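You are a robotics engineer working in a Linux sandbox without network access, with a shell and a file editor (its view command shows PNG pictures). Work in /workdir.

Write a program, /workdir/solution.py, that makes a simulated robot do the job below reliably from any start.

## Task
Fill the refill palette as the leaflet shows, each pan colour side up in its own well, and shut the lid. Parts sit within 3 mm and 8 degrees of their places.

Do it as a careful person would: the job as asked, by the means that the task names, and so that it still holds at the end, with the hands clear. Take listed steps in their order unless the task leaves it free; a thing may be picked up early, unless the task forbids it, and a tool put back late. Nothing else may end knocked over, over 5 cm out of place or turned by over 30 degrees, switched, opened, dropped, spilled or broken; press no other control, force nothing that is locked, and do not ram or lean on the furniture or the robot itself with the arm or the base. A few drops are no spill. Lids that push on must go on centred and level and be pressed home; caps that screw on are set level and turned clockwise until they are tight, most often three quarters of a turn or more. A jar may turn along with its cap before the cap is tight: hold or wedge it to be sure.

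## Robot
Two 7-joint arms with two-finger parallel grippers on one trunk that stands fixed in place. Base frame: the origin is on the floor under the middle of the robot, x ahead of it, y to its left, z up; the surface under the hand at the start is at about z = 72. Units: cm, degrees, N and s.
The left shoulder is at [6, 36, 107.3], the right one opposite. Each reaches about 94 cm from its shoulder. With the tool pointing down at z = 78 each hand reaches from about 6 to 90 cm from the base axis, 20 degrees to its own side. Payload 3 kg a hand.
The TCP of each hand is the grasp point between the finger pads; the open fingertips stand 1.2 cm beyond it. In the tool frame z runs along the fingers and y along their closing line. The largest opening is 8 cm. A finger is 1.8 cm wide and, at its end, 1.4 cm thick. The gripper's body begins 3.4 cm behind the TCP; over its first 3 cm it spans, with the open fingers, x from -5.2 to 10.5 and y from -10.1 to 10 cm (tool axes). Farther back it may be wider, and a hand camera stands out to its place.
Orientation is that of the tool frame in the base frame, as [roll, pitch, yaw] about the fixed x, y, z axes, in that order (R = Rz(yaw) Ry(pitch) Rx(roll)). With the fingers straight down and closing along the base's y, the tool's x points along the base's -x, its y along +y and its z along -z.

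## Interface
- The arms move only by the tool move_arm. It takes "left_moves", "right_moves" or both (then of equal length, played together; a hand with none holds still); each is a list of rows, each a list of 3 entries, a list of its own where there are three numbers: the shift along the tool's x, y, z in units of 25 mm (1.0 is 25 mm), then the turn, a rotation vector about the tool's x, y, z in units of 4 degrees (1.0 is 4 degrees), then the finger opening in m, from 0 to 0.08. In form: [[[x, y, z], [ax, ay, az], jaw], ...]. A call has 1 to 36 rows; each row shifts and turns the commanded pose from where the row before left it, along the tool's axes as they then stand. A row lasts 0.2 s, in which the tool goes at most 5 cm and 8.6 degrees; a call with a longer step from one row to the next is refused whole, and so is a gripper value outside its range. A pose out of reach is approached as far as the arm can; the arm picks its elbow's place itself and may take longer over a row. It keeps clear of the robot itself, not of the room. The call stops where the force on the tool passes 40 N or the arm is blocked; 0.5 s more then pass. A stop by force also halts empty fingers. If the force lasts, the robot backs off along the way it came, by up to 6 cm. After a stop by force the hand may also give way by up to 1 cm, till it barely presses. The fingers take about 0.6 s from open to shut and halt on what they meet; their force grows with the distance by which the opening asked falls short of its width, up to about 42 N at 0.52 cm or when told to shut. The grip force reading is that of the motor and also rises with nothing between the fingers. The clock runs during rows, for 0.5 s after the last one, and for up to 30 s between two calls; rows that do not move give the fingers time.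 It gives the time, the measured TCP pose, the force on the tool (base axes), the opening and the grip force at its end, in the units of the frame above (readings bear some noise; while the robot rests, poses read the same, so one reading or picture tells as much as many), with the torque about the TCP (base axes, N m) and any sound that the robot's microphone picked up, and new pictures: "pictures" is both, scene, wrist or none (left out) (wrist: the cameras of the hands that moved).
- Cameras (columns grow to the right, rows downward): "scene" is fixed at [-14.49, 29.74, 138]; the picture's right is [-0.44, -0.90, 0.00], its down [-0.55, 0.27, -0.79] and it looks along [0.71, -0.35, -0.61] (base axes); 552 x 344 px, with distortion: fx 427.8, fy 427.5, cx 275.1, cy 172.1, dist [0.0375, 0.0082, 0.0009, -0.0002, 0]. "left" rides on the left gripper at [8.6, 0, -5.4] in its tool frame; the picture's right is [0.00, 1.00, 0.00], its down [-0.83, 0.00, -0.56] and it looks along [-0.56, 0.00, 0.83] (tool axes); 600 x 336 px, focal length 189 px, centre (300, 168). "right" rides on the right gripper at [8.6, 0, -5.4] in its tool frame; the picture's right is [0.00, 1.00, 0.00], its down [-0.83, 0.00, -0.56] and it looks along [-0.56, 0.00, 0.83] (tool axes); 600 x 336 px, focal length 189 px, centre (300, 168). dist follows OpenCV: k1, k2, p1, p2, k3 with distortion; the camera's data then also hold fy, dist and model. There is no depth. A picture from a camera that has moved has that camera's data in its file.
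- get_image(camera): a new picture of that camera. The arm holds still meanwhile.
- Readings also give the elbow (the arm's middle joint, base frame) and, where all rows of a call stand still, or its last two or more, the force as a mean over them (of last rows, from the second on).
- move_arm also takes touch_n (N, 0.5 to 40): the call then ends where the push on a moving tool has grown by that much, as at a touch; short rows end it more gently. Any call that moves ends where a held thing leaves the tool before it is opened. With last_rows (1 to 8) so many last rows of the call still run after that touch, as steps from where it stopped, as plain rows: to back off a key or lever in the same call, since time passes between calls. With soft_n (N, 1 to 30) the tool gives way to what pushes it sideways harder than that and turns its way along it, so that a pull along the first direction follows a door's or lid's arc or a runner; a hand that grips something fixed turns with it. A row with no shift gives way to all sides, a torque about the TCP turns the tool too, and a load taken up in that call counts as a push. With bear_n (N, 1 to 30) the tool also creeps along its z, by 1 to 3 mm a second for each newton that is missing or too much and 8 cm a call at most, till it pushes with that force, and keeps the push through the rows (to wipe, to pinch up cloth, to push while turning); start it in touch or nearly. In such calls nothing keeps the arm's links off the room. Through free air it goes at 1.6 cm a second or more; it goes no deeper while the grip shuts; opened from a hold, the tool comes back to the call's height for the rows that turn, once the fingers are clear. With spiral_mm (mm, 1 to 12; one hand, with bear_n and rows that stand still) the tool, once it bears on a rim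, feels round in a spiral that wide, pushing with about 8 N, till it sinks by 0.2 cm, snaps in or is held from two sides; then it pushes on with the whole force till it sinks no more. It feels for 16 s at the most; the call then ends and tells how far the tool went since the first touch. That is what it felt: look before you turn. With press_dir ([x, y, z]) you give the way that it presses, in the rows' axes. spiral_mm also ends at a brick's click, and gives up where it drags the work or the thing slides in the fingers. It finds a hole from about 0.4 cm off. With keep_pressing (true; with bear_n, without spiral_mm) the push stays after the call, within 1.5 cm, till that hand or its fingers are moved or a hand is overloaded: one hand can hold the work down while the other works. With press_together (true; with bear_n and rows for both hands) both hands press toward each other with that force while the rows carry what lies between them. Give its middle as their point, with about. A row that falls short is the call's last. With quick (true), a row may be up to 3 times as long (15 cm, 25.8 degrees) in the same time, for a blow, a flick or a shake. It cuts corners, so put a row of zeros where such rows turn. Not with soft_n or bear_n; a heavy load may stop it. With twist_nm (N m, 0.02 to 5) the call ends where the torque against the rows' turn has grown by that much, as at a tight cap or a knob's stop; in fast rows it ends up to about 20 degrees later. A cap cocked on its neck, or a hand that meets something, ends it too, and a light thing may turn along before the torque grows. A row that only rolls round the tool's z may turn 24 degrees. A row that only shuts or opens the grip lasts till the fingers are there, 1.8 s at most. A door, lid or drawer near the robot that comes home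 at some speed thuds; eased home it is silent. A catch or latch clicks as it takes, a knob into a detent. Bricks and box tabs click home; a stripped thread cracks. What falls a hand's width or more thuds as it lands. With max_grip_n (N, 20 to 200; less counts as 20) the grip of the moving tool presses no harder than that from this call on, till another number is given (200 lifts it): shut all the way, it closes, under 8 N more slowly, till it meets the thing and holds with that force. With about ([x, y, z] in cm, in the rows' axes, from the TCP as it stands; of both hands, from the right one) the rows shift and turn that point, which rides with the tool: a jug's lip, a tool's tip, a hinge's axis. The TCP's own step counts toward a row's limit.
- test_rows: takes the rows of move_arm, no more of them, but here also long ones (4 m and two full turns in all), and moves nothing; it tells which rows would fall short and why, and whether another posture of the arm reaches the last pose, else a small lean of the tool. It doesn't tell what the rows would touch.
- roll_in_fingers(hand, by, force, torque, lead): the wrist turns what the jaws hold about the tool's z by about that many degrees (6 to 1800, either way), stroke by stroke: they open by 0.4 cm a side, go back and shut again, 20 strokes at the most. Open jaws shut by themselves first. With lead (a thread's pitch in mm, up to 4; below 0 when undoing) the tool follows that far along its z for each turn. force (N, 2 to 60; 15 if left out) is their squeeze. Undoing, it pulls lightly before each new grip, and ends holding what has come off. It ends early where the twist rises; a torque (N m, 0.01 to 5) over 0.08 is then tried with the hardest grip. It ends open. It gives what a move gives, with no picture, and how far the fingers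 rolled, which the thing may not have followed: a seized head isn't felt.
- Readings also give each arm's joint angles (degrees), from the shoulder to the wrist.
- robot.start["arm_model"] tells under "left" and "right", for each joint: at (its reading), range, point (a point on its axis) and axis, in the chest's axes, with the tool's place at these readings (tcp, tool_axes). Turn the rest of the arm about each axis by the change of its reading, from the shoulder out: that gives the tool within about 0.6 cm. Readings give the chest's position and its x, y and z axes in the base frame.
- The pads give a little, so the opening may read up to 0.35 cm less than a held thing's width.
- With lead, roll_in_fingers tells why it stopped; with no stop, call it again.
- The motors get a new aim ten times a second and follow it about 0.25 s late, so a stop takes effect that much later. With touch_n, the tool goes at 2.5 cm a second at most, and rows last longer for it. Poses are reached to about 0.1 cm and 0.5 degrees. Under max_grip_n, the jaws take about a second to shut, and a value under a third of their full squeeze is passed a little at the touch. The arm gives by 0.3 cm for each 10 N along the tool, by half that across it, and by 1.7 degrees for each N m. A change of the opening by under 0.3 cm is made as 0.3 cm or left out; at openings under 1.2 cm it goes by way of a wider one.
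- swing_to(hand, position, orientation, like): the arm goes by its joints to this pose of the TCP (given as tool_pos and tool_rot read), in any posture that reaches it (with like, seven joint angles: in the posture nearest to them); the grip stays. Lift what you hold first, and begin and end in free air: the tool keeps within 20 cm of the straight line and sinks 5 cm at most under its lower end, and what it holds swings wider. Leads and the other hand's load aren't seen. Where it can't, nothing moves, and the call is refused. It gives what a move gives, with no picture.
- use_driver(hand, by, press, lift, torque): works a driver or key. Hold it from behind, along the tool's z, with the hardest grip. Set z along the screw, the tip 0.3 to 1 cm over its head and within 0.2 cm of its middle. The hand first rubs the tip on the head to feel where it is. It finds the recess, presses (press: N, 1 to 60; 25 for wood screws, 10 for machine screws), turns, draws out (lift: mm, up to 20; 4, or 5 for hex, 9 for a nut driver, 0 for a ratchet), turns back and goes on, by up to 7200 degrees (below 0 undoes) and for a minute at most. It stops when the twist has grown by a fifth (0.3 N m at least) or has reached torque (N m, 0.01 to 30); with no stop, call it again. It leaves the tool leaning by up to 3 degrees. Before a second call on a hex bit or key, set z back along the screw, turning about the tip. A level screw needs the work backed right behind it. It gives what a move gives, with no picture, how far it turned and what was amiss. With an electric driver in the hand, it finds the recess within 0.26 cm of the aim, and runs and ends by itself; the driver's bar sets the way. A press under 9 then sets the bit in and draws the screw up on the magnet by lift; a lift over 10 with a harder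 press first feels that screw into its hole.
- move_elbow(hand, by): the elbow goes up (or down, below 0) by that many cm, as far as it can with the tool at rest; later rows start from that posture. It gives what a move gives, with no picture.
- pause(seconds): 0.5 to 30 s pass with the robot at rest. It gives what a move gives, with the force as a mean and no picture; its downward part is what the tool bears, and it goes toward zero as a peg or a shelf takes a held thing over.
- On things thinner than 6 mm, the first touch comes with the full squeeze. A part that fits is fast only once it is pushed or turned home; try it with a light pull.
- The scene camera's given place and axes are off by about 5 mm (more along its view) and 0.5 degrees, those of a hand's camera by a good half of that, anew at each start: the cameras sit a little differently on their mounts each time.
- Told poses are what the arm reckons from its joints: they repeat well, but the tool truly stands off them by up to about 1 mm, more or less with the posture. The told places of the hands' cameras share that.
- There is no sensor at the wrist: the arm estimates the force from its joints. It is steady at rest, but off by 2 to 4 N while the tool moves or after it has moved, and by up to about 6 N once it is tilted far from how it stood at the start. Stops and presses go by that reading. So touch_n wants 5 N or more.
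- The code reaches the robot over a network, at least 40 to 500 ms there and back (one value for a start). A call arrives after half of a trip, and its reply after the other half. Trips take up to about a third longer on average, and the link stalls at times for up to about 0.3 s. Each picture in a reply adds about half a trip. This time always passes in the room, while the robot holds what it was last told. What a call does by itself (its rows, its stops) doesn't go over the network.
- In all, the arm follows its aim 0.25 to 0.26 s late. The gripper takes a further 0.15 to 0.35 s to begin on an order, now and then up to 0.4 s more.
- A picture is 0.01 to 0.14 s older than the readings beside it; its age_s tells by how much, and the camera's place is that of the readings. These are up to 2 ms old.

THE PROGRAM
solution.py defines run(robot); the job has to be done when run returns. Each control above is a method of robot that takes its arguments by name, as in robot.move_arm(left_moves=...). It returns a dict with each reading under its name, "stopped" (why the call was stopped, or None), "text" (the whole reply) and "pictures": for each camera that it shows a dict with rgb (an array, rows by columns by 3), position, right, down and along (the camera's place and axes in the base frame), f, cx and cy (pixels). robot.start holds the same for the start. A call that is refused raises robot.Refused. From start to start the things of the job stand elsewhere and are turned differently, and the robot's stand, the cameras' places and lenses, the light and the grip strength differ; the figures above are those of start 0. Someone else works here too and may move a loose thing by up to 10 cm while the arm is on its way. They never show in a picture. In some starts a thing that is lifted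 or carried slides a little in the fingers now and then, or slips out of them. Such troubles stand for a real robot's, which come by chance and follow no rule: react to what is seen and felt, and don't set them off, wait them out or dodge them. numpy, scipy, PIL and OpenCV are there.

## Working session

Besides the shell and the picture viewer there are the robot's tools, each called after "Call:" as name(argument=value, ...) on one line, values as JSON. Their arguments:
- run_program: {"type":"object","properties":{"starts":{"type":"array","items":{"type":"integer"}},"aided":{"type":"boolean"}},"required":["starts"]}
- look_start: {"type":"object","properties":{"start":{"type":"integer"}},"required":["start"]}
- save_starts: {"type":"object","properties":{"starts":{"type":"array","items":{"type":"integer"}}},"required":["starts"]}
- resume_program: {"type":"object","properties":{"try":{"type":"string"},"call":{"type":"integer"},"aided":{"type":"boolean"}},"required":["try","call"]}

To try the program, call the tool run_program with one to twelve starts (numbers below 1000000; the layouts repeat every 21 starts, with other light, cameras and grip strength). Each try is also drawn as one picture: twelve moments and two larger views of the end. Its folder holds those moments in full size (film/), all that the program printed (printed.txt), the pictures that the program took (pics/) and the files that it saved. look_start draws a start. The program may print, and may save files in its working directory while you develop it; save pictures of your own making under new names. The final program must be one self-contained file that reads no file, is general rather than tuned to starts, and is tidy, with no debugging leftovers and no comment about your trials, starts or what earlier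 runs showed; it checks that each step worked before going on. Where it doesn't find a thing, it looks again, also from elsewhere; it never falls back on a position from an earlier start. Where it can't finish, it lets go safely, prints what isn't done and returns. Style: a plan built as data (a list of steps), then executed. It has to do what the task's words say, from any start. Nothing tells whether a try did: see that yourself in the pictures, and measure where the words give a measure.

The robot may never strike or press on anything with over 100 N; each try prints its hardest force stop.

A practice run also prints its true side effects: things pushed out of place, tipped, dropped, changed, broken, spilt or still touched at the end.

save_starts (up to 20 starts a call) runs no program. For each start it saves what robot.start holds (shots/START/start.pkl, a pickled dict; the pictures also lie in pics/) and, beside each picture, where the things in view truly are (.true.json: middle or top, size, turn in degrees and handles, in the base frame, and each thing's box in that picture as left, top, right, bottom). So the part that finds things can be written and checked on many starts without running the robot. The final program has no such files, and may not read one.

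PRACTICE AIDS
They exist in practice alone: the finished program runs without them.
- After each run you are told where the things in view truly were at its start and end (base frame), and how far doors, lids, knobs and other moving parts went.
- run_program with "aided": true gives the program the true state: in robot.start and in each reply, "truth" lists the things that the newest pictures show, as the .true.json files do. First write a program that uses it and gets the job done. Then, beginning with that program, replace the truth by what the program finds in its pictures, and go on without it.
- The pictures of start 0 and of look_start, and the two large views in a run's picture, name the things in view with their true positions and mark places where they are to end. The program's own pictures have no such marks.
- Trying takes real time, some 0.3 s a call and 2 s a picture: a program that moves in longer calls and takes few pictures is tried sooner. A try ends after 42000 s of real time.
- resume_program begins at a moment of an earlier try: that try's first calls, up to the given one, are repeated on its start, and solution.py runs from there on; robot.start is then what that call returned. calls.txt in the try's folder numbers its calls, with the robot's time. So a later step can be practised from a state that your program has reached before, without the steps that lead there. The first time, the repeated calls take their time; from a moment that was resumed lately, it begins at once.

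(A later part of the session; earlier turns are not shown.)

Call:
run_program(starts=[0,1,2,3,4,5,6,7,8,9])

```text
start 0: the program ran to its end; ended at 100 s after 35 calls; force stops 0; side effects: none; picture: runs/009_start0/film.png
truly, at the start (base frame, cm): refill palette middle [53.1, -4.4, 72.6], turned 106.0 degrees; white eyeshadow pan middle [70.2, 9.7, 72.5], turned -114.0 degrees; yellow eyeshadow pan middle [76.2, 5.7, 72.5], turned 52.0 degrees; orange eyeshadow pan middle [35.0, -13.9, 72.5], turned -32.0 degrees; red eyeshadow pan middle [87.4, 14.1, 72.5], turned -72.0 degrees; pink eyeshadow pan middle [80.2, -7.6, 72.5], turned 74.0 degrees; brown eyeshadow pan middle [72.0, 19.9, 72.5], turned 0.0 degrees; green eyeshadow pan middle [59.9, 21.4, 72.5], turned -103.0 degrees; teal eyeshadow pan middle [82.2, -0.4, 72.5], turned -112.0 degrees; blue eyeshadow pan middle [79.9, 11.5, 72.5], turned -17.0 degrees; purple eyeshadow pan middle [61.9, 14.4, 72.5], turned -33.0 degrees; grey eyeshadow pan middle [72.9, -16.4, 72.5], turned 96.0 degrees; black eyeshadow pan middle [73.3, -10.6, 72.5], turned 125.0 degrees; highlighter pan middle [28.4, -4.3, 72.5], turned 154.0 degrees; rose blush pan middle [29.4, -17.5, 72.5], turned 98.0 degrees; peach blush pan middle [49.1, 14.9, 72.5], turned -63.0 degrees
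truly, at the end (base frame, cm): refill palette middle [53.1, -4.4, 72.6], turned 106.0 degrees; white eyeshadow pan middle [70.2, 9.7, 72.5], turned -114.0 degrees; yellow eyeshadow pan middle [76.2, 5.7, 72.5], turned 52.0 degrees; orange eyeshadow pan middle [35.0, -13.9, 72.5], turned -32.0 degrees; red eyeshadow pan middle [87.4, 14.1, 72.5], turned -72.0 degrees; pink eyeshadow pan middle [80.2, -7.6, 72.5], turned 74.0 degrees; brown eyeshadow pan middle [72.0, 19.9, 72.5], turned 0.0 degrees; green eyeshadow pan middle [59.9, 21.4, 72.5], turned -103.0 degrees; teal eyeshadow pan middle [82.2, -0.4, 72.5], turned -112.0 degrees; blue eyeshadow pan middle [79.9, 11.5, 72.5], turned -17.0 degrees; purple eyeshadow pan middle [61.9, 14.4, 72.5], turned -33.0 degrees; grey eyeshadow pan middle [72.9, -16.4, 72.5], turned 96.0 degrees; black eyeshadow pan middle [73.3, -10.6, 72.5], turned 125.0 degrees; highlighter pan middle [28.4, -4.3, 72.5], turned 154.0 degrees; rose blush pan middle [29.4, -17.5, 72.5], turned 98.0 degrees; peach blush pan middle [49.1, 14.9, 72.5], turned -63.0 degrees
18 84

start 1: the program ran to its end; ended at 88 s after 37 calls; force stops 0; side effects: none; picture: runs/009_start1/film.png
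truly, at the start (base frame, cm): refill palette middle [53.9, 0.7, 72.6], turned 177.0 degrees; white eyeshadow pan middle [65.9, 13.7, 72.5], turned -92.0 degrees; yellow eyeshadow pan middle [59.8, 18.9, 72.5], turned 79.0 degrees; orange eyeshadow pan middle [52.8, -14.4, 72.5], turned 39.0 degrees; red eyeshadow pan middle [53.9, 20.1, 72.5], turned 129.0 degrees; pink eyeshadow pan middle [58.3, -18.4, 72.5], turned 157.0 degrees; brown eyeshadow pan middle [47.5, 13.5, 72.5], turned -113.0 degrees; green eyeshadow pan middle [80.1, -16.7, 72.5], turned 46.0 degrees; teal eyeshadow pan middle [89.5, 11.4, 72.5], turned -123.0 degrees; blue eyeshadow pan middle [80.6, 5.4, 72.5], turned 129.0 degrees; purple eyeshadow pan middle [74.6, -13.2, 72.5], turned 92.0 degrees; grey eyeshadow pan middle [75.9, -5.0, 72.5], turned 97.0 degrees; black eyeshadow pan middle [77.4, 0.3, 72.5], turned 170.0 degrees; highlighter pan middle [34.0, 19.7, 72.5], turned -110.0 degrees; rose blush pan middle [40.6, 16.5, 72.5], turned 83.0 degrees; peach blush pan middle [32.7, -1.4, 72.5], turned -157.0 degrees
truly, at the end (base frame, cm): refill palette middle [53.9, 0.7, 72.6], turned 177.0 degrees; white eyeshadow pan middle [65.9, 13.7, 72.5], turned -92.0 degrees; yellow eyeshadow pan middle [59.8, 18.9, 72.5], turned 79.0 degrees; orange eyeshadow pan middle [52.8, -14.4, 72.5], turned 39.0 degrees; red eyeshadow pan middle [53.9, 20.1, 72.5], turned 129.0 degrees; pink eyeshadow pan middle [58.3, -18.4, 72.5], turned 157.0 degrees; brown eyeshadow pan middle [47.5, 13.5, 72.5], turned -113.0 degrees; green eyeshadow pan middle [80.1, -16.7, 72.5], turned 46.0 degrees; teal eyeshadow pan middle [89.5, 11.4, 72.5], turned -123.0 degrees; purple eyeshadow pan middle [74.6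, -13.2, 72.5], turned 92.0 degrees; black eyeshadow pan middle [77.4, 0.3, 72.5], turned 170.0 degrees; highlighter pan middle [34.0, 19.7, 72.5], turned -110.0 degrees; rose blush pan middle [40.6, 16.5, 72.5], turned 83.0 degrees; peach blush pan middle [32.7, -1.4, 72.5], turned -157.0 degrees; bronzer pan middle [43.8, -15.5, 72.5], turned -178.0 degrees; eyeshadow applicator middle [28.3, 6.4, 72.5], turned -161.0 degrees
18 126

start 2: the program ran to its end; ended at 91 s after 37 calls; force stops 0; side effects: none; picture: runs/009_start2/film.png
truly, at the start (base frame, cm): refill palette middle [50.0, -7.8, 72.6], turned 180.0 degrees; white eyeshadow pan middle [58.6, 5.9, 72.5], turned 171.0 degrees; yellow eyeshadow pan middle [77.7, -10.4, 72.5], turned 108.0 degrees; orange eyeshadow pan middle [62.0, -21.0, 72.5], turned -104.0 degrees; red eyeshadow pan middle [73.4, 9.8, 72.5], turned 49.0 degrees; pink eyeshadow pan middle [73.3, -18.4, 72.5], turned 132.0 degrees; brown eyeshadow pan middle [44.0, 11.2, 72.5], turned 176.0 degrees; green eyeshadow pan middle [78.5, 3.8, 72.5], turned 122.0 degrees; teal eyeshadow pan middle [66.1, 6.4, 72.5], turned 131.0 degrees; blue eyeshadow pan middle [53.7, 8.2, 72.5], turned -72.0 degrees; purple eyeshadow pan middle [66.5, 12.8, 72.5], turned 57.0 degrees; grey eyeshadow pan middle [84.7, 2.8, 72.5], turned -41.0 degrees; black eyeshadow pan middle [82.9, -28.1, 72.5], turned 175.0 degrees; highlighter pan middle [30.3, 5.5, 72.5], turned -87.0 degrees; rose blush pan middle [29.1, 13.6, 72.5], turned -3.0 degrees; peach blush pan middle [25.4, -5.2, 72.5], turned -163.0 degrees
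truly, at the end (base frame, cm): refill palette middle [50.0, -7.8, 72.6], turned 180.0 degrees; white eyeshadow pan middle [58.6, 5.9, 72.5], turned 171.0 degrees; yellow eyeshadow pan middle [77.7, -10.4, 72.5], turned 108.0 degrees; orange eyeshadow pan middle [62.0, -21.0, 72.5], turned -104.0 degrees; red eyeshadow pan middle [73.4, 9.8, 72.5], turned 49.0 degrees; pink eyeshadow pan middle [73.3, -18.4, 72.5], turned 132.0 degrees; brown eyeshadow pan middle [44.0, 11.2, 72.5], turned 176.0 degrees; green eyeshadow pan middle [78.5, 3.8, 72.5], turned 122.0 degrees; teal eyeshadow pan middle [66.1, 6.4, 72.5], turned 131.0 degrees; blue eyeshadow pan middle [53.7, 8.2, 72.5], turned -72.0 degrees; purple eyeshadow pan middle [66.5, 12.8, 72.5], turned 57.0 degrees; grey eyeshadow pan middle [84.7, 2.8, 72.5], turned -41.0 degrees; black eyeshadow pan middle [82.9, -28.1, 72.5], turned 175.0 degrees; highlighter pan middle [30.3, 5.5, 72.5], turned -87.0 degrees; rose blush pan middle [29.1, 13.6, 72.5], turned -3.0 degrees; peach blush pan middle [25.4, -5.2, 72.5], turned -163.0 degrees
18 104

start 3: the program ran to its end; ended at 102 s after 37 calls; force stops 0; side effects: none; picture: runs/009_start3/film.png
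truly, at the start (base frame, cm): refill palette middle [56.3, 3.7, 72.6], turned -110.0 degrees; white eyeshadow pan middle [57.3, -21.5, 72.5], turned -50.0 degrees; yellow eyeshadow pan middle [78.5, 9.6, 72.5], turned 108.0 degrees; orange eyeshadow pan middle [39.4, -10.4, 72.5], turned -136.0 degrees; red eyeshadow pan middle [83.8, 8.6, 72.5], turned 34.0 degrees; pink eyeshadow pan middle [77.1, -24.9, 72.5], turned -136.0 degrees; brown eyeshadow pan middle [77.5, -7.9, 72.5], turned -71.0 degrees; green eyeshadow pan middle [73.8, 2.4, 72.5], turned -7.0 degrees; teal eyeshadow pan middle [41.5, -17.1, 72.5], turned -176.0 degrees; blue eyeshadow pan middle [82.9, -14.4, 72.5], turned -51.0 degrees; purple eyeshadow pan middle [53.8, -16.5, 72.5], turned -172.0 degrees; grey eyeshadow pan middle [73.8, -17.7, 72.5], turned -77.0 degrees; black eyeshadow pan middle [71.1, -8.8, 72.5], turned -34.0 degrees; highlighter pan middle [29.0, -16.4, 72.5], turned -15.0 degrees; rose blush pan middle [30.8, 0.1, 72.5], turned 22.0 degrees; peach blush pan middle [40.4, 8.8, 72.5], turned -54.0 degrees
truly, at the end (base frame, cm): refill palette middle [56.3, 3.7, 72.6], turned -110.0 degrees; white eyeshadow pan middle [57.3, -21.5, 72.5], turned -50.0 degrees; yellow eyeshadow pan middle [78.5, 9.6, 72.5], turned 108.0 degrees; red eyeshadow pan middle [83.8, 8.6, 72.5], turned 34.0 degrees; pink eyeshadow pan middle [77.1, -24.9, 72.5], turned -136.0 degrees; brown eyeshadow pan middle [77.5, -7.9, 72.5], turned -71.0 degrees; green eyeshadow pan middle [73.8, 2.4, 72.5], turned -7.0 degrees; teal eyeshadow pan middle [41.5, -17.1, 72.5], turned -176.0 degrees; blue eyeshadow pan middle [82.9, -14.4, 72.5], turned -51.0 degrees; purple eyeshadow pan middle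 [53.8, -16.5, 72.5], turned -172.0 degrees; grey eyeshadow pan middle [73.8, -17.7, 72.5], turned -77.0 degrees; black eyeshadow pan middle [71.1, -8.8, 72.5], turned -34.0 degrees; rose blush pan middle [30.8, 0.1, 72.5], turned 22.0 degrees; peach blush pan middle [40.4, 8.8, 72.5], turned -54.0 degrees; bronzer pan middle [40.0, -0.5, 72.5], turned 45.0 degrees; eyeshadow applicator middle [35.2, -19.7, 72.5], turned 79.0 degrees
18 107

start 4: the program ran to its end; ended at 90 s after 37 calls; force stops 0; side effects: none; picture: runs/009_start4/film.png
truly, at the start (base frame, cm): refill palette middle [47.2, -12.6, 72.6], turned -85.0 degrees; white eyeshadow pan middle [65.8, 9.1, 72.5], turned 166.0 degrees; yellow eyeshadow pan middle [62.4, -10.3, 72.5], turned -140.0 degrees; orange eyeshadow pan middle [79.6, -22.8, 72.5], turned -79.0 degrees; red eyeshadow pan middle [75.7, -7.4, 72.5], turned -84.0 degrees; pink eyeshadow pan middle [61.8, -23.7, 72.5], turned -179.0 degrees; brown eyeshadow pan middle [78.7, 15.1, 72.5], turned 25.0 degrees; green eyeshadow pan middle [65.3, -2.0, 72.5], turned 102.0 degrees; teal eyeshadow pan middle [77.6, 7.7, 72.5], turned 43.0 degrees; blue eyeshadow pan middle [60.8, 8.3, 72.5], turned -84.0 degrees; purple eyeshadow pan middle [61.5, 2.9, 72.5], turned 104.0 degrees; grey eyeshadow pan middle [61.2, 14.5, 72.5], turned 93.0 degrees; black eyeshadow pan middle [85.2, 12.3, 72.5], turned -38.0 degrees; highlighter pan middle [47.0, 6.8, 72.5], turned 160.0 degrees; rose blush pan middle [40.0, 6.1, 72.5], turned 92.0 degrees; peach blush pan middle [32.6, -22.4, 72.5], turned 123.0 degrees
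truly, at the end (base frame, cm): refill palette middle [47.2, -12.6, 72.6], turned -85.0 degrees; white eyeshadow pan middle [65.8, 9.1, 72.5], turned 166.0 degrees; yellow eyeshadow pan middle [62.4, -10.3, 72.5], turned -140.0 degrees; orange eyeshadow pan middle [79.6, -22.8, 72.5], turned -79.0 degrees; red eyeshadow pan middle [75.7, -7.4, 72.5], turned -84.0 degrees; pink eyeshadow pan middle [61.8, -23.7, 72.5], turned -179.0 degrees; brown eyeshadow pan middle [78.7, 15.1, 72.5], turned 25.0 degrees; green eyeshadow pan middle [65.3, -2.0, 72.5], turned 102.0 degrees; teal eyeshadow pan middle [77.6, 7.7, 72.5], turned 43.0 degrees; blue eyeshadow pan middle [60.8, 8.3, 72.5], turned -84.0 degrees; purple eyeshadow pan middle [61.5, 2.9, 72.5], turned 104.0 degrees; grey eyeshadow pan middle [61.2, 14.5, 72.5], turned 93.0 degrees; black eyeshadow pan middle [85.2, 12.3, 72.5], turned -38.0 degrees; highlighter pan middle [47.0, 6.8, 72.5], turned 160.0 degrees; rose blush pan middle [40.0, 6.1, 72.5], turned 92.0 degrees; peach blush pan middle [32.6, -22.4, 72.5], turned 123.0 degrees
18 69

start 5: the program ran to its end; ended at 56 s after 21 calls; force stops 1, the hardest at 44 N; side effects: rp lid is still touched; picture: runs/009_start5/film.png
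truly, at the start (base frame, cm): refill palette middle [55.9, -7.8, 72.6], turned -170.0 degrees; white eyeshadow pan middle [76.4, -10.3, 72.5], turned -155.0 degrees; yellow eyeshadow pan middle [71.5, 5.8, 72.5], turned -11.0 degrees; orange eyeshadow pan middle [63.2, 8.9, 72.5], turned -120.0 degrees; red eyeshadow pan middle [80.8, -3.5, 72.5], turned 54.0 degrees; pink eyeshadow pan middle [85.2, 3.0, 72.5], turned 104.0 degrees; brown eyeshadow pan middle [88.5, 8.0, 72.5], turned -16.0 degrees; green eyeshadow pan middle [82.4, -17.1, 72.5], turned -173.0 degrees; teal eyeshadow pan middle [48.5, -22.3, 72.5], turned 166.0 degrees; blue eyeshadow pan middle [50.7, 6.2, 72.5], turned -5.0 degrees; purple eyeshadow pan middle [51.2, 14.7, 72.5], turned 160.0 degrees; grey eyeshadow pan middle [58.1, 12.4, 72.5], turned 8.0 degrees; black eyeshadow pan middle [68.6, -22.5, 72.5], turned 159.0 degrees; highlighter pan middle [31.5, -9.3, 72.5], turned -39.0 degrees; rose blush pan middle [37.7, -4.9, 72.5], turned -4.0 degrees; peach blush pan middle [44.8, 10.2, 72.5], turned 65.0 degrees
truly, at the end (base frame, cm): refill palette middle [55.9, -7.8, 72.6], turned -170.0 degrees; white eyeshadow pan middle [76.4, -10.3, 72.5], turned -155.0 degrees; yellow eyeshadow pan middle [71.5, 5.8, 72.5], turned -11.0 degrees; orange eyeshadow pan middle [63.2, 8.9, 72.5], turned -120.0 degrees; red eyeshadow pan middle [80.8, -3.5, 72.5], turned 54.0 degrees; pink eyeshadow pan middle [85.2, 3.0, 72.5], turned 104.0 degrees; brown eyeshadow pan middle [88.5, 8.0, 72.5], turned -16.0 degrees; green eyeshadow pan middle [82.4, -17.1, 72.5], turned -173.0 degrees; teal eyeshadow pan middle [48.5, -22.3, 72.5], turned 166.0 degrees; blue eyeshadow pan middle [50.7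, 6.2, 72.5], turned -5.0 degrees; purple eyeshadow pan middle [51.2, 14.7, 72.5], turned 160.0 degrees; grey eyeshadow pan middle [58.1, 12.4, 72.5], turned 8.0 degrees; black eyeshadow pan middle [68.6, -22.5, 72.5], turned 159.0 degrees; highlighter pan middle [31.5, -9.3, 72.5], turned -39.0 degrees; rose blush pan middle [37.7, -4.9, 72.5], turned -4.0 degrees; peach blush pan middle [44.8, 10.2, 72.5], turned 65.0 degrees
~~~~~^^^^^^^^^^^^^^^^^^^^^^^^^^^^^^^^^^^^^^^^^^^^^^^^^^^^^^^^^^^^^^^^^^^^^^^^^^^^^^
  File "solution.py", line 1000, in go
    hand.travel(pose, self.obstacles(hand, but), opening)
    ~~~~~~~~~~~^^^^^^^^^^^^^^^^^^^^^^^^^^^^^^^^^^^^^^^^^^
  File "solution.py", line 913, in travel
    self.expect_free(self.play(np.array(poses)))
    ~~~~~~~~~~~~~~~~^^^^^^^^^^^^^^^^^^^^^^^^^^^^
  File "solution.py", line 883, in expect_free
    raise Trouble(f"the {self.name} hand was stopped: {stopped}")
<run_path>.Trouble: the left hand was stopped: stopped in row 36 (left hand): the force on the tool passed its limit at 44 N (the readings are from after the stop); the commanded pose is now the measured one

start 6: the program ran to its end; ended at 89 s after 35 calls; force stops 0; side effects: none; picture: runs/009_start6/film.png
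truly, at the start (base frame, cm): refill palette middle [50.6, -10.9, 72.6], turned 33.0 degrees; white eyeshadow pan middle [71.4, -7.6, 72.5], turned -20.0 degrees; yellow eyeshadow pan middle [81.1, -9.7, 72.5], turned -161.0 degrees; orange eyeshadow pan middle [49.8, 16.1, 72.5], turned -139.0 degrees; red eyeshadow pan middle [70.7, 2.8, 72.5], turned -52.0 degrees; pink eyeshadow pan middle [69.3, -21.5, 72.5], turned 130.0 degrees; brown eyeshadow pan middle [43.0, 10.3, 72.5], turned -24.0 degrees; green eyeshadow pan middle [50.6, 7.3, 72.5], turned 137.0 degrees; teal eyeshadow pan middle [83.1, -2.5, 72.5], turned 23.0 degrees; blue eyeshadow pan middle [78.2, 9.5, 72.5], turned -170.0 degrees; purple eyeshadow pan middle [57.6, 9.6, 72.5], turned -134.0 degrees; grey eyeshadow pan middle [73.0, 15.1, 72.5], turned 120.0 degrees; black eyeshadow pan middle [66.6, 7.9, 72.5], turned 66.0 degrees; highlighter pan middle [28.9, -16.4, 72.5], turned -134.0 degrees; rose blush pan middle [36.2, 8.4, 72.5], turned -104.0 degrees; peach blush pan middle [28.3, 6.3, 72.5], turned 88.0 degrees
truly, at the end (base frame, cm): refill palette middle [50.6, -10.9, 72.6], turned 33.0 degrees; white eyeshadow pan middle [71.4, -7.6, 72.5], turned -20.0 degrees; yellow eyeshadow pan middle [81.1, -9.7, 72.5], turned -161.0 degrees; orange eyeshadow pan middle [49.8, 16.1, 72.5], turned -139.0 degrees; red eyeshadow pan middle [70.7, 2.8, 72.5], turned -52.0 degrees; brown eyeshadow pan middle [43.0, 10.3, 72.5], turned -24.0 degrees; green eyeshadow pan middle [50.6, 7.3, 72.5], turned 137.0 degrees; teal eyeshadow pan middle [83.1, -2.5, 72.5], turned 23.0 degrees; blue eyeshadow pan middle [78.2, 9.5, 72.5], turned -170.0 degrees; purple eyeshadow pan middle [57.6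, 9.6, 72.5], turned -134.0 degrees; grey eyeshadow pan middle [73.0, 15.1, 72.5], turned 120.0 degrees; black eyeshadow pan middle [66.6, 7.9, 72.5], turned 66.0 degrees; highlighter pan middle [28.9, -16.4, 72.5], turned -134.0 degrees; rose blush pan middle [36.2, 8.4, 72.5], turned -104.0 degrees; peach blush pan middle [28.3, 6.3, 72.5], turned 88.0 degrees; bronzer pan middle [27.7, -9.3, 72.5], turned 130.0 degrees
18 84

start 7: the program ran to its end; ended at 100 s after 37 calls; force stops 0; side effects: none; picture: runs/009_start7/film.png
truly, at the start (base frame, cm): refill palette middle [58.2, 14.5, 72.6], turned -40.0 degrees; white eyeshadow pan middle [69.0, 25.5, 72.5], turned 162.0 degrees; yellow eyeshadow pan middle [82.1, 31.0, 72.5], turned 154.0 degrees; orange eyeshadow pan middle [53.7, -6.8, 72.5], turned 86.0 degrees; red eyeshadow pan middle [89.2, 41.1, 72.5], turned 2.0 degrees; pink eyeshadow pan middle [82.5, 10.2, 72.5], turned 146.0 degrees; brown eyeshadow pan middle [85.4, 21.5, 72.5], turned 132.0 degrees; green eyeshadow pan middle [75.8, 28.3, 72.5], turned 40.0 degrees; teal eyeshadow pan middle [79.5, 22.3, 72.5], turned 83.0 degrees; blue eyeshadow pan middle [80.4, 15.5, 72.5], turned 97.0 degrees; purple eyeshadow pan middle [77.5, 5.8, 72.5], turned -126.0 degrees; grey eyeshadow pan middle [74.4, 46.5, 72.5], turned -116.0 degrees; black eyeshadow pan middle [72.0, 31.2, 72.5], turned -10.0 degrees; highlighter pan middle [37.0, -0.7, 72.5], turned -91.0 degrees; rose blush pan middle [68.8, -4.1, 72.5], turned -21.0 degrees; peach blush pan middle [46.2, 6.1, 72.5], turned 42.0 degrees
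truly, at the end (base frame, cm): refill palette middle [58.2, 14.5, 72.6], turned -40.0 degrees; white eyeshadow pan middle [69.0, 25.5, 72.5], turned 162.0 degrees; yellow eyeshadow pan middle [82.1, 31.0, 72.5], turned 154.0 degrees; orange eyeshadow pan middle [53.7, -6.8, 72.5], turned 86.0 degrees; red eyeshadow pan middle [89.2, 41.1, 72.5], turned 2.0 degrees; pink eyeshadow pan middle [82.5, 10.2, 72.5], turned 146.0 degrees; brown eyeshadow pan middle [85.4, 21.5, 72.5], turned 132.0 degrees; green eyeshadow pan middle [75.8, 28.3, 72.5], turned 40.0 degrees; teal eyeshadow pan middle [79.5, 22.3, 72.5], turned 83.0 degrees; blue eyeshadow pan middle [80.4, 15.5, 72.5], turned 97.0 degrees; purple eyeshadow pan middle [77.5, 5.8, 72.5], turned -126.0 degrees; grey eyeshadow pan middle [74.4, 46.5, 72.5], turned -116.0 degrees; black eyeshadow pan middle [72.0, 31.2, 72.5], turned -10.0 degrees; highlighter pan middle [37.0, -0.7, 72.5], turned -91.0 degrees; rose blush pan middle [68.8, -4.1, 72.5], turned -21.0 degrees; peach blush pan middle [46.2, 6.1, 72.5], turned 42.0 degrees
18 65

start 8: the program ran to its end; ended at 32 s after 18 calls; force stops 0; side effects: none; picture: runs/009_start8/film.png
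truly, at the start (base frame, cm): refill palette middle [57.9, -6.0, 72.6], turned 180.0 degrees; white eyeshadow pan middle [86.0, -8.7, 72.5], turned -8.0 degrees; yellow eyeshadow pan middle [77.5, 1.0, 72.5], turned -57.0 degrees; orange eyeshadow pan middle [78.6, 16.5, 72.5], turned -120.0 degrees; red eyeshadow pan middle [50.3, 7.4, 72.5], turned -158.0 degrees; pink eyeshadow pan middle [76.6, -13.7, 72.5], turned 21.0 degrees; brown eyeshadow pan middle [72.6, -20.5, 72.5], turned 82.0 degrees; green eyeshadow pan middle [59.4, -22.8, 72.5], turned -128.0 degrees; teal eyeshadow pan middle [85.8, -1.0, 72.5], turned -170.0 degrees; blue eyeshadow pan middle [83.9, -21.7, 72.5], turned 16.0 degrees; purple eyeshadow pan middle [84.3, 11.9, 72.5], turned -88.0 degrees; grey eyeshadow pan middle [86.7, 4.3, 72.5], turned -58.0 degrees; black eyeshadow pan middle [72.8, 4.8, 72.5], turned 98.0 degrees; highlighter pan middle [34.5, -20.4, 72.5], turned 87.0 degrees; rose blush pan middle [66.9, 10.1, 72.5], turned 33.0 degrees; peach blush pan middle [58.6, 9.3, 72.5], turned 80.0 degrees
truly, at the end (base frame, cm): refill palette middle [57.9, -6.0, 72.6], turned 180.0 degrees; white eyeshadow pan middle [86.0, -8.7, 72.5], turned -8.0 degrees; yellow eyeshadow pan middle [77.5, 1.0, 72.5], turned -57.0 degrees; orange eyeshadow pan middle [78.6, 16.5, 72.5], turned -120.0 degrees; red eyeshadow pan middle [50.3, 7.4, 72.5], turned -158.0 degrees; pink eyeshadow pan middle [76.6, -13.7, 72.5], turned 21.0 degrees; brown eyeshadow pan middle [72.6, -20.5, 72.5], turned 82.0 degrees; green eyeshadow pan middle [59.4, -22.8, 72.5], turned -128.0 degrees; teal eyeshadow pan middle [85.8, -1.0, 72.5], turned -170.0 degrees; blue eyeshadow pan middle [83.9,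 -21.7, 72.5], turned 16.0 degrees; purple eyeshadow pan middle [84.3, 11.9, 72.5], turned -88.0 degrees; grey eyeshadow pan middle [86.7, 4.3, 72.5], turned -58.0 degrees; black eyeshadow pan middle [72.8, 4.8, 72.5], turned 98.0 degrees; highlighter pan middle [34.5, -20.4, 72.5], turned 87.0 degrees; rose blush pan middle [66.9, 10.1, 72.5], turned 33.0 degrees; peach blush pan middle [58.6, 9.3, 72.5], turned 80.0 degrees
Traceback (most recent call last):
  File "solution.py", line 1308, in run
    try: _run(Recorder(robot))
         ~~~~^^^^^^^^^^^^^^^^^
  File "solution.py", line 1316, in _run
    job=Job(robot); job.raise_hands(); job.survey(); job.calibrate_hand(job.hands[1])
                                       ~~~~~~~~~~^^
  File "solution.py", line 1080, in survey
    self.take_stock(views)
    ~~~~~~~~~~~~~~~^^^^^^^
  File "solution.py", line 1055, in take_stock
    raise Trouble("the lid is not to be seen")
<run_path>.Trouble: the lid is not to be seen

start 9: the program ran to its end; ended at 99 s after 35 calls; force stops 0; side effects: none; picture: runs/009_start9/film.png
truly, at the start (base frame, cm): refill palette middle [51.6, 1.9, 72.6], turned 176.0 degrees; white eyeshadow pan middle [83.2, -3.3, 72.5], turned 174.0 degrees; yellow eyeshadow pan middle [52.6, 16.2, 72.5], turned -116.0 degrees; orange eyeshadow pan middle [80.5, 7.7, 72.5], turned 36.0 degrees; red eyeshadow pan middle [53.7, 21.6, 72.5], turned 40.0 degrees; pink eyeshadow pan middle [64.8, -15.2, 72.5], turned -131.0 degrees; brown eyeshadow pan middle [71.9, 19.4, 72.5], turned -14.0 degrees; green eyeshadow pan middle [70.6, -0.1, 72.5], turned 95.0 degrees; teal eyeshadow pan middle [70.5, -8.0, 72.5], turned 165.0 degrees; blue eyeshadow pan middle [74.9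, 8.6, 72.5], turned -110.0 degrees; purple eyeshadow pan middle [88.6, 15.9, 72.5], turned 111.0 degrees; grey eyeshadow pan middle [59.9, 16.0, 72.5], turned 140.0 degrees; black eyeshadow pan middle [74.4, -16.0, 72.5], turned -69.0 degrees; highlighter pan middle [30.2, -6.7, 72.5], turned 179.0 degrees; rose blush pan middle [27.1, 2.0, 72.5], turned 7.0 degrees; peach blush pan middle [25.6, -13.4, 72.5], turned 77.0 degrees
truly, at the end (base frame, cm): refill palette middle [51.6, 1.9, 72.6], turned 176.0 degrees; white eyeshadow pan middle [83.2, -3.3, 72.5], turned 174.0 degrees; yellow eyeshadow pan middle [52.6, 16.2, 72.5], turned -116.0 degrees; orange eyeshadow pan middle [80.5, 7.7, 72.5], turned 36.0 degrees; red eyeshadow pan middle [53.7, 21.6, 72.5], turned 40.0 degrees; pink eyeshadow pan middle [64.8, -15.2, 72.5], turned -131.0 degrees; brown eyeshadow pan middle [71.9, 19.4, 72.5], turned -14.0 degrees; green eyeshadow pan middle [70.6, -0.1, 72.5], turned 95.0 degrees; teal eyeshadow pan middle [70.5, -8.0, 72.5], turned 165.0 degrees; blue eyeshadow pan middle [74.9, 8.6, 72.5], turned -110.0 degrees; purple eyeshadow pan middle [88.6, 15.9, 72.5], turned 111.0 degrees; grey eyeshadow pan middle [59.9, 16.0, 72.5], turned 140.0 degrees; black eyeshadow pan middle [74.4, -16.0, 72.5], turned -69.0 degrees; rose blush pan middle [27.1, 2.0, 72.5], turned 7.0 degrees; peach blush pan middle [25.6, -13.4, 72.5], turned 77.0 degrees; bronzer pan middle [49.3, -15.4, 72.5], turned -122.0 degrees
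18 78
```

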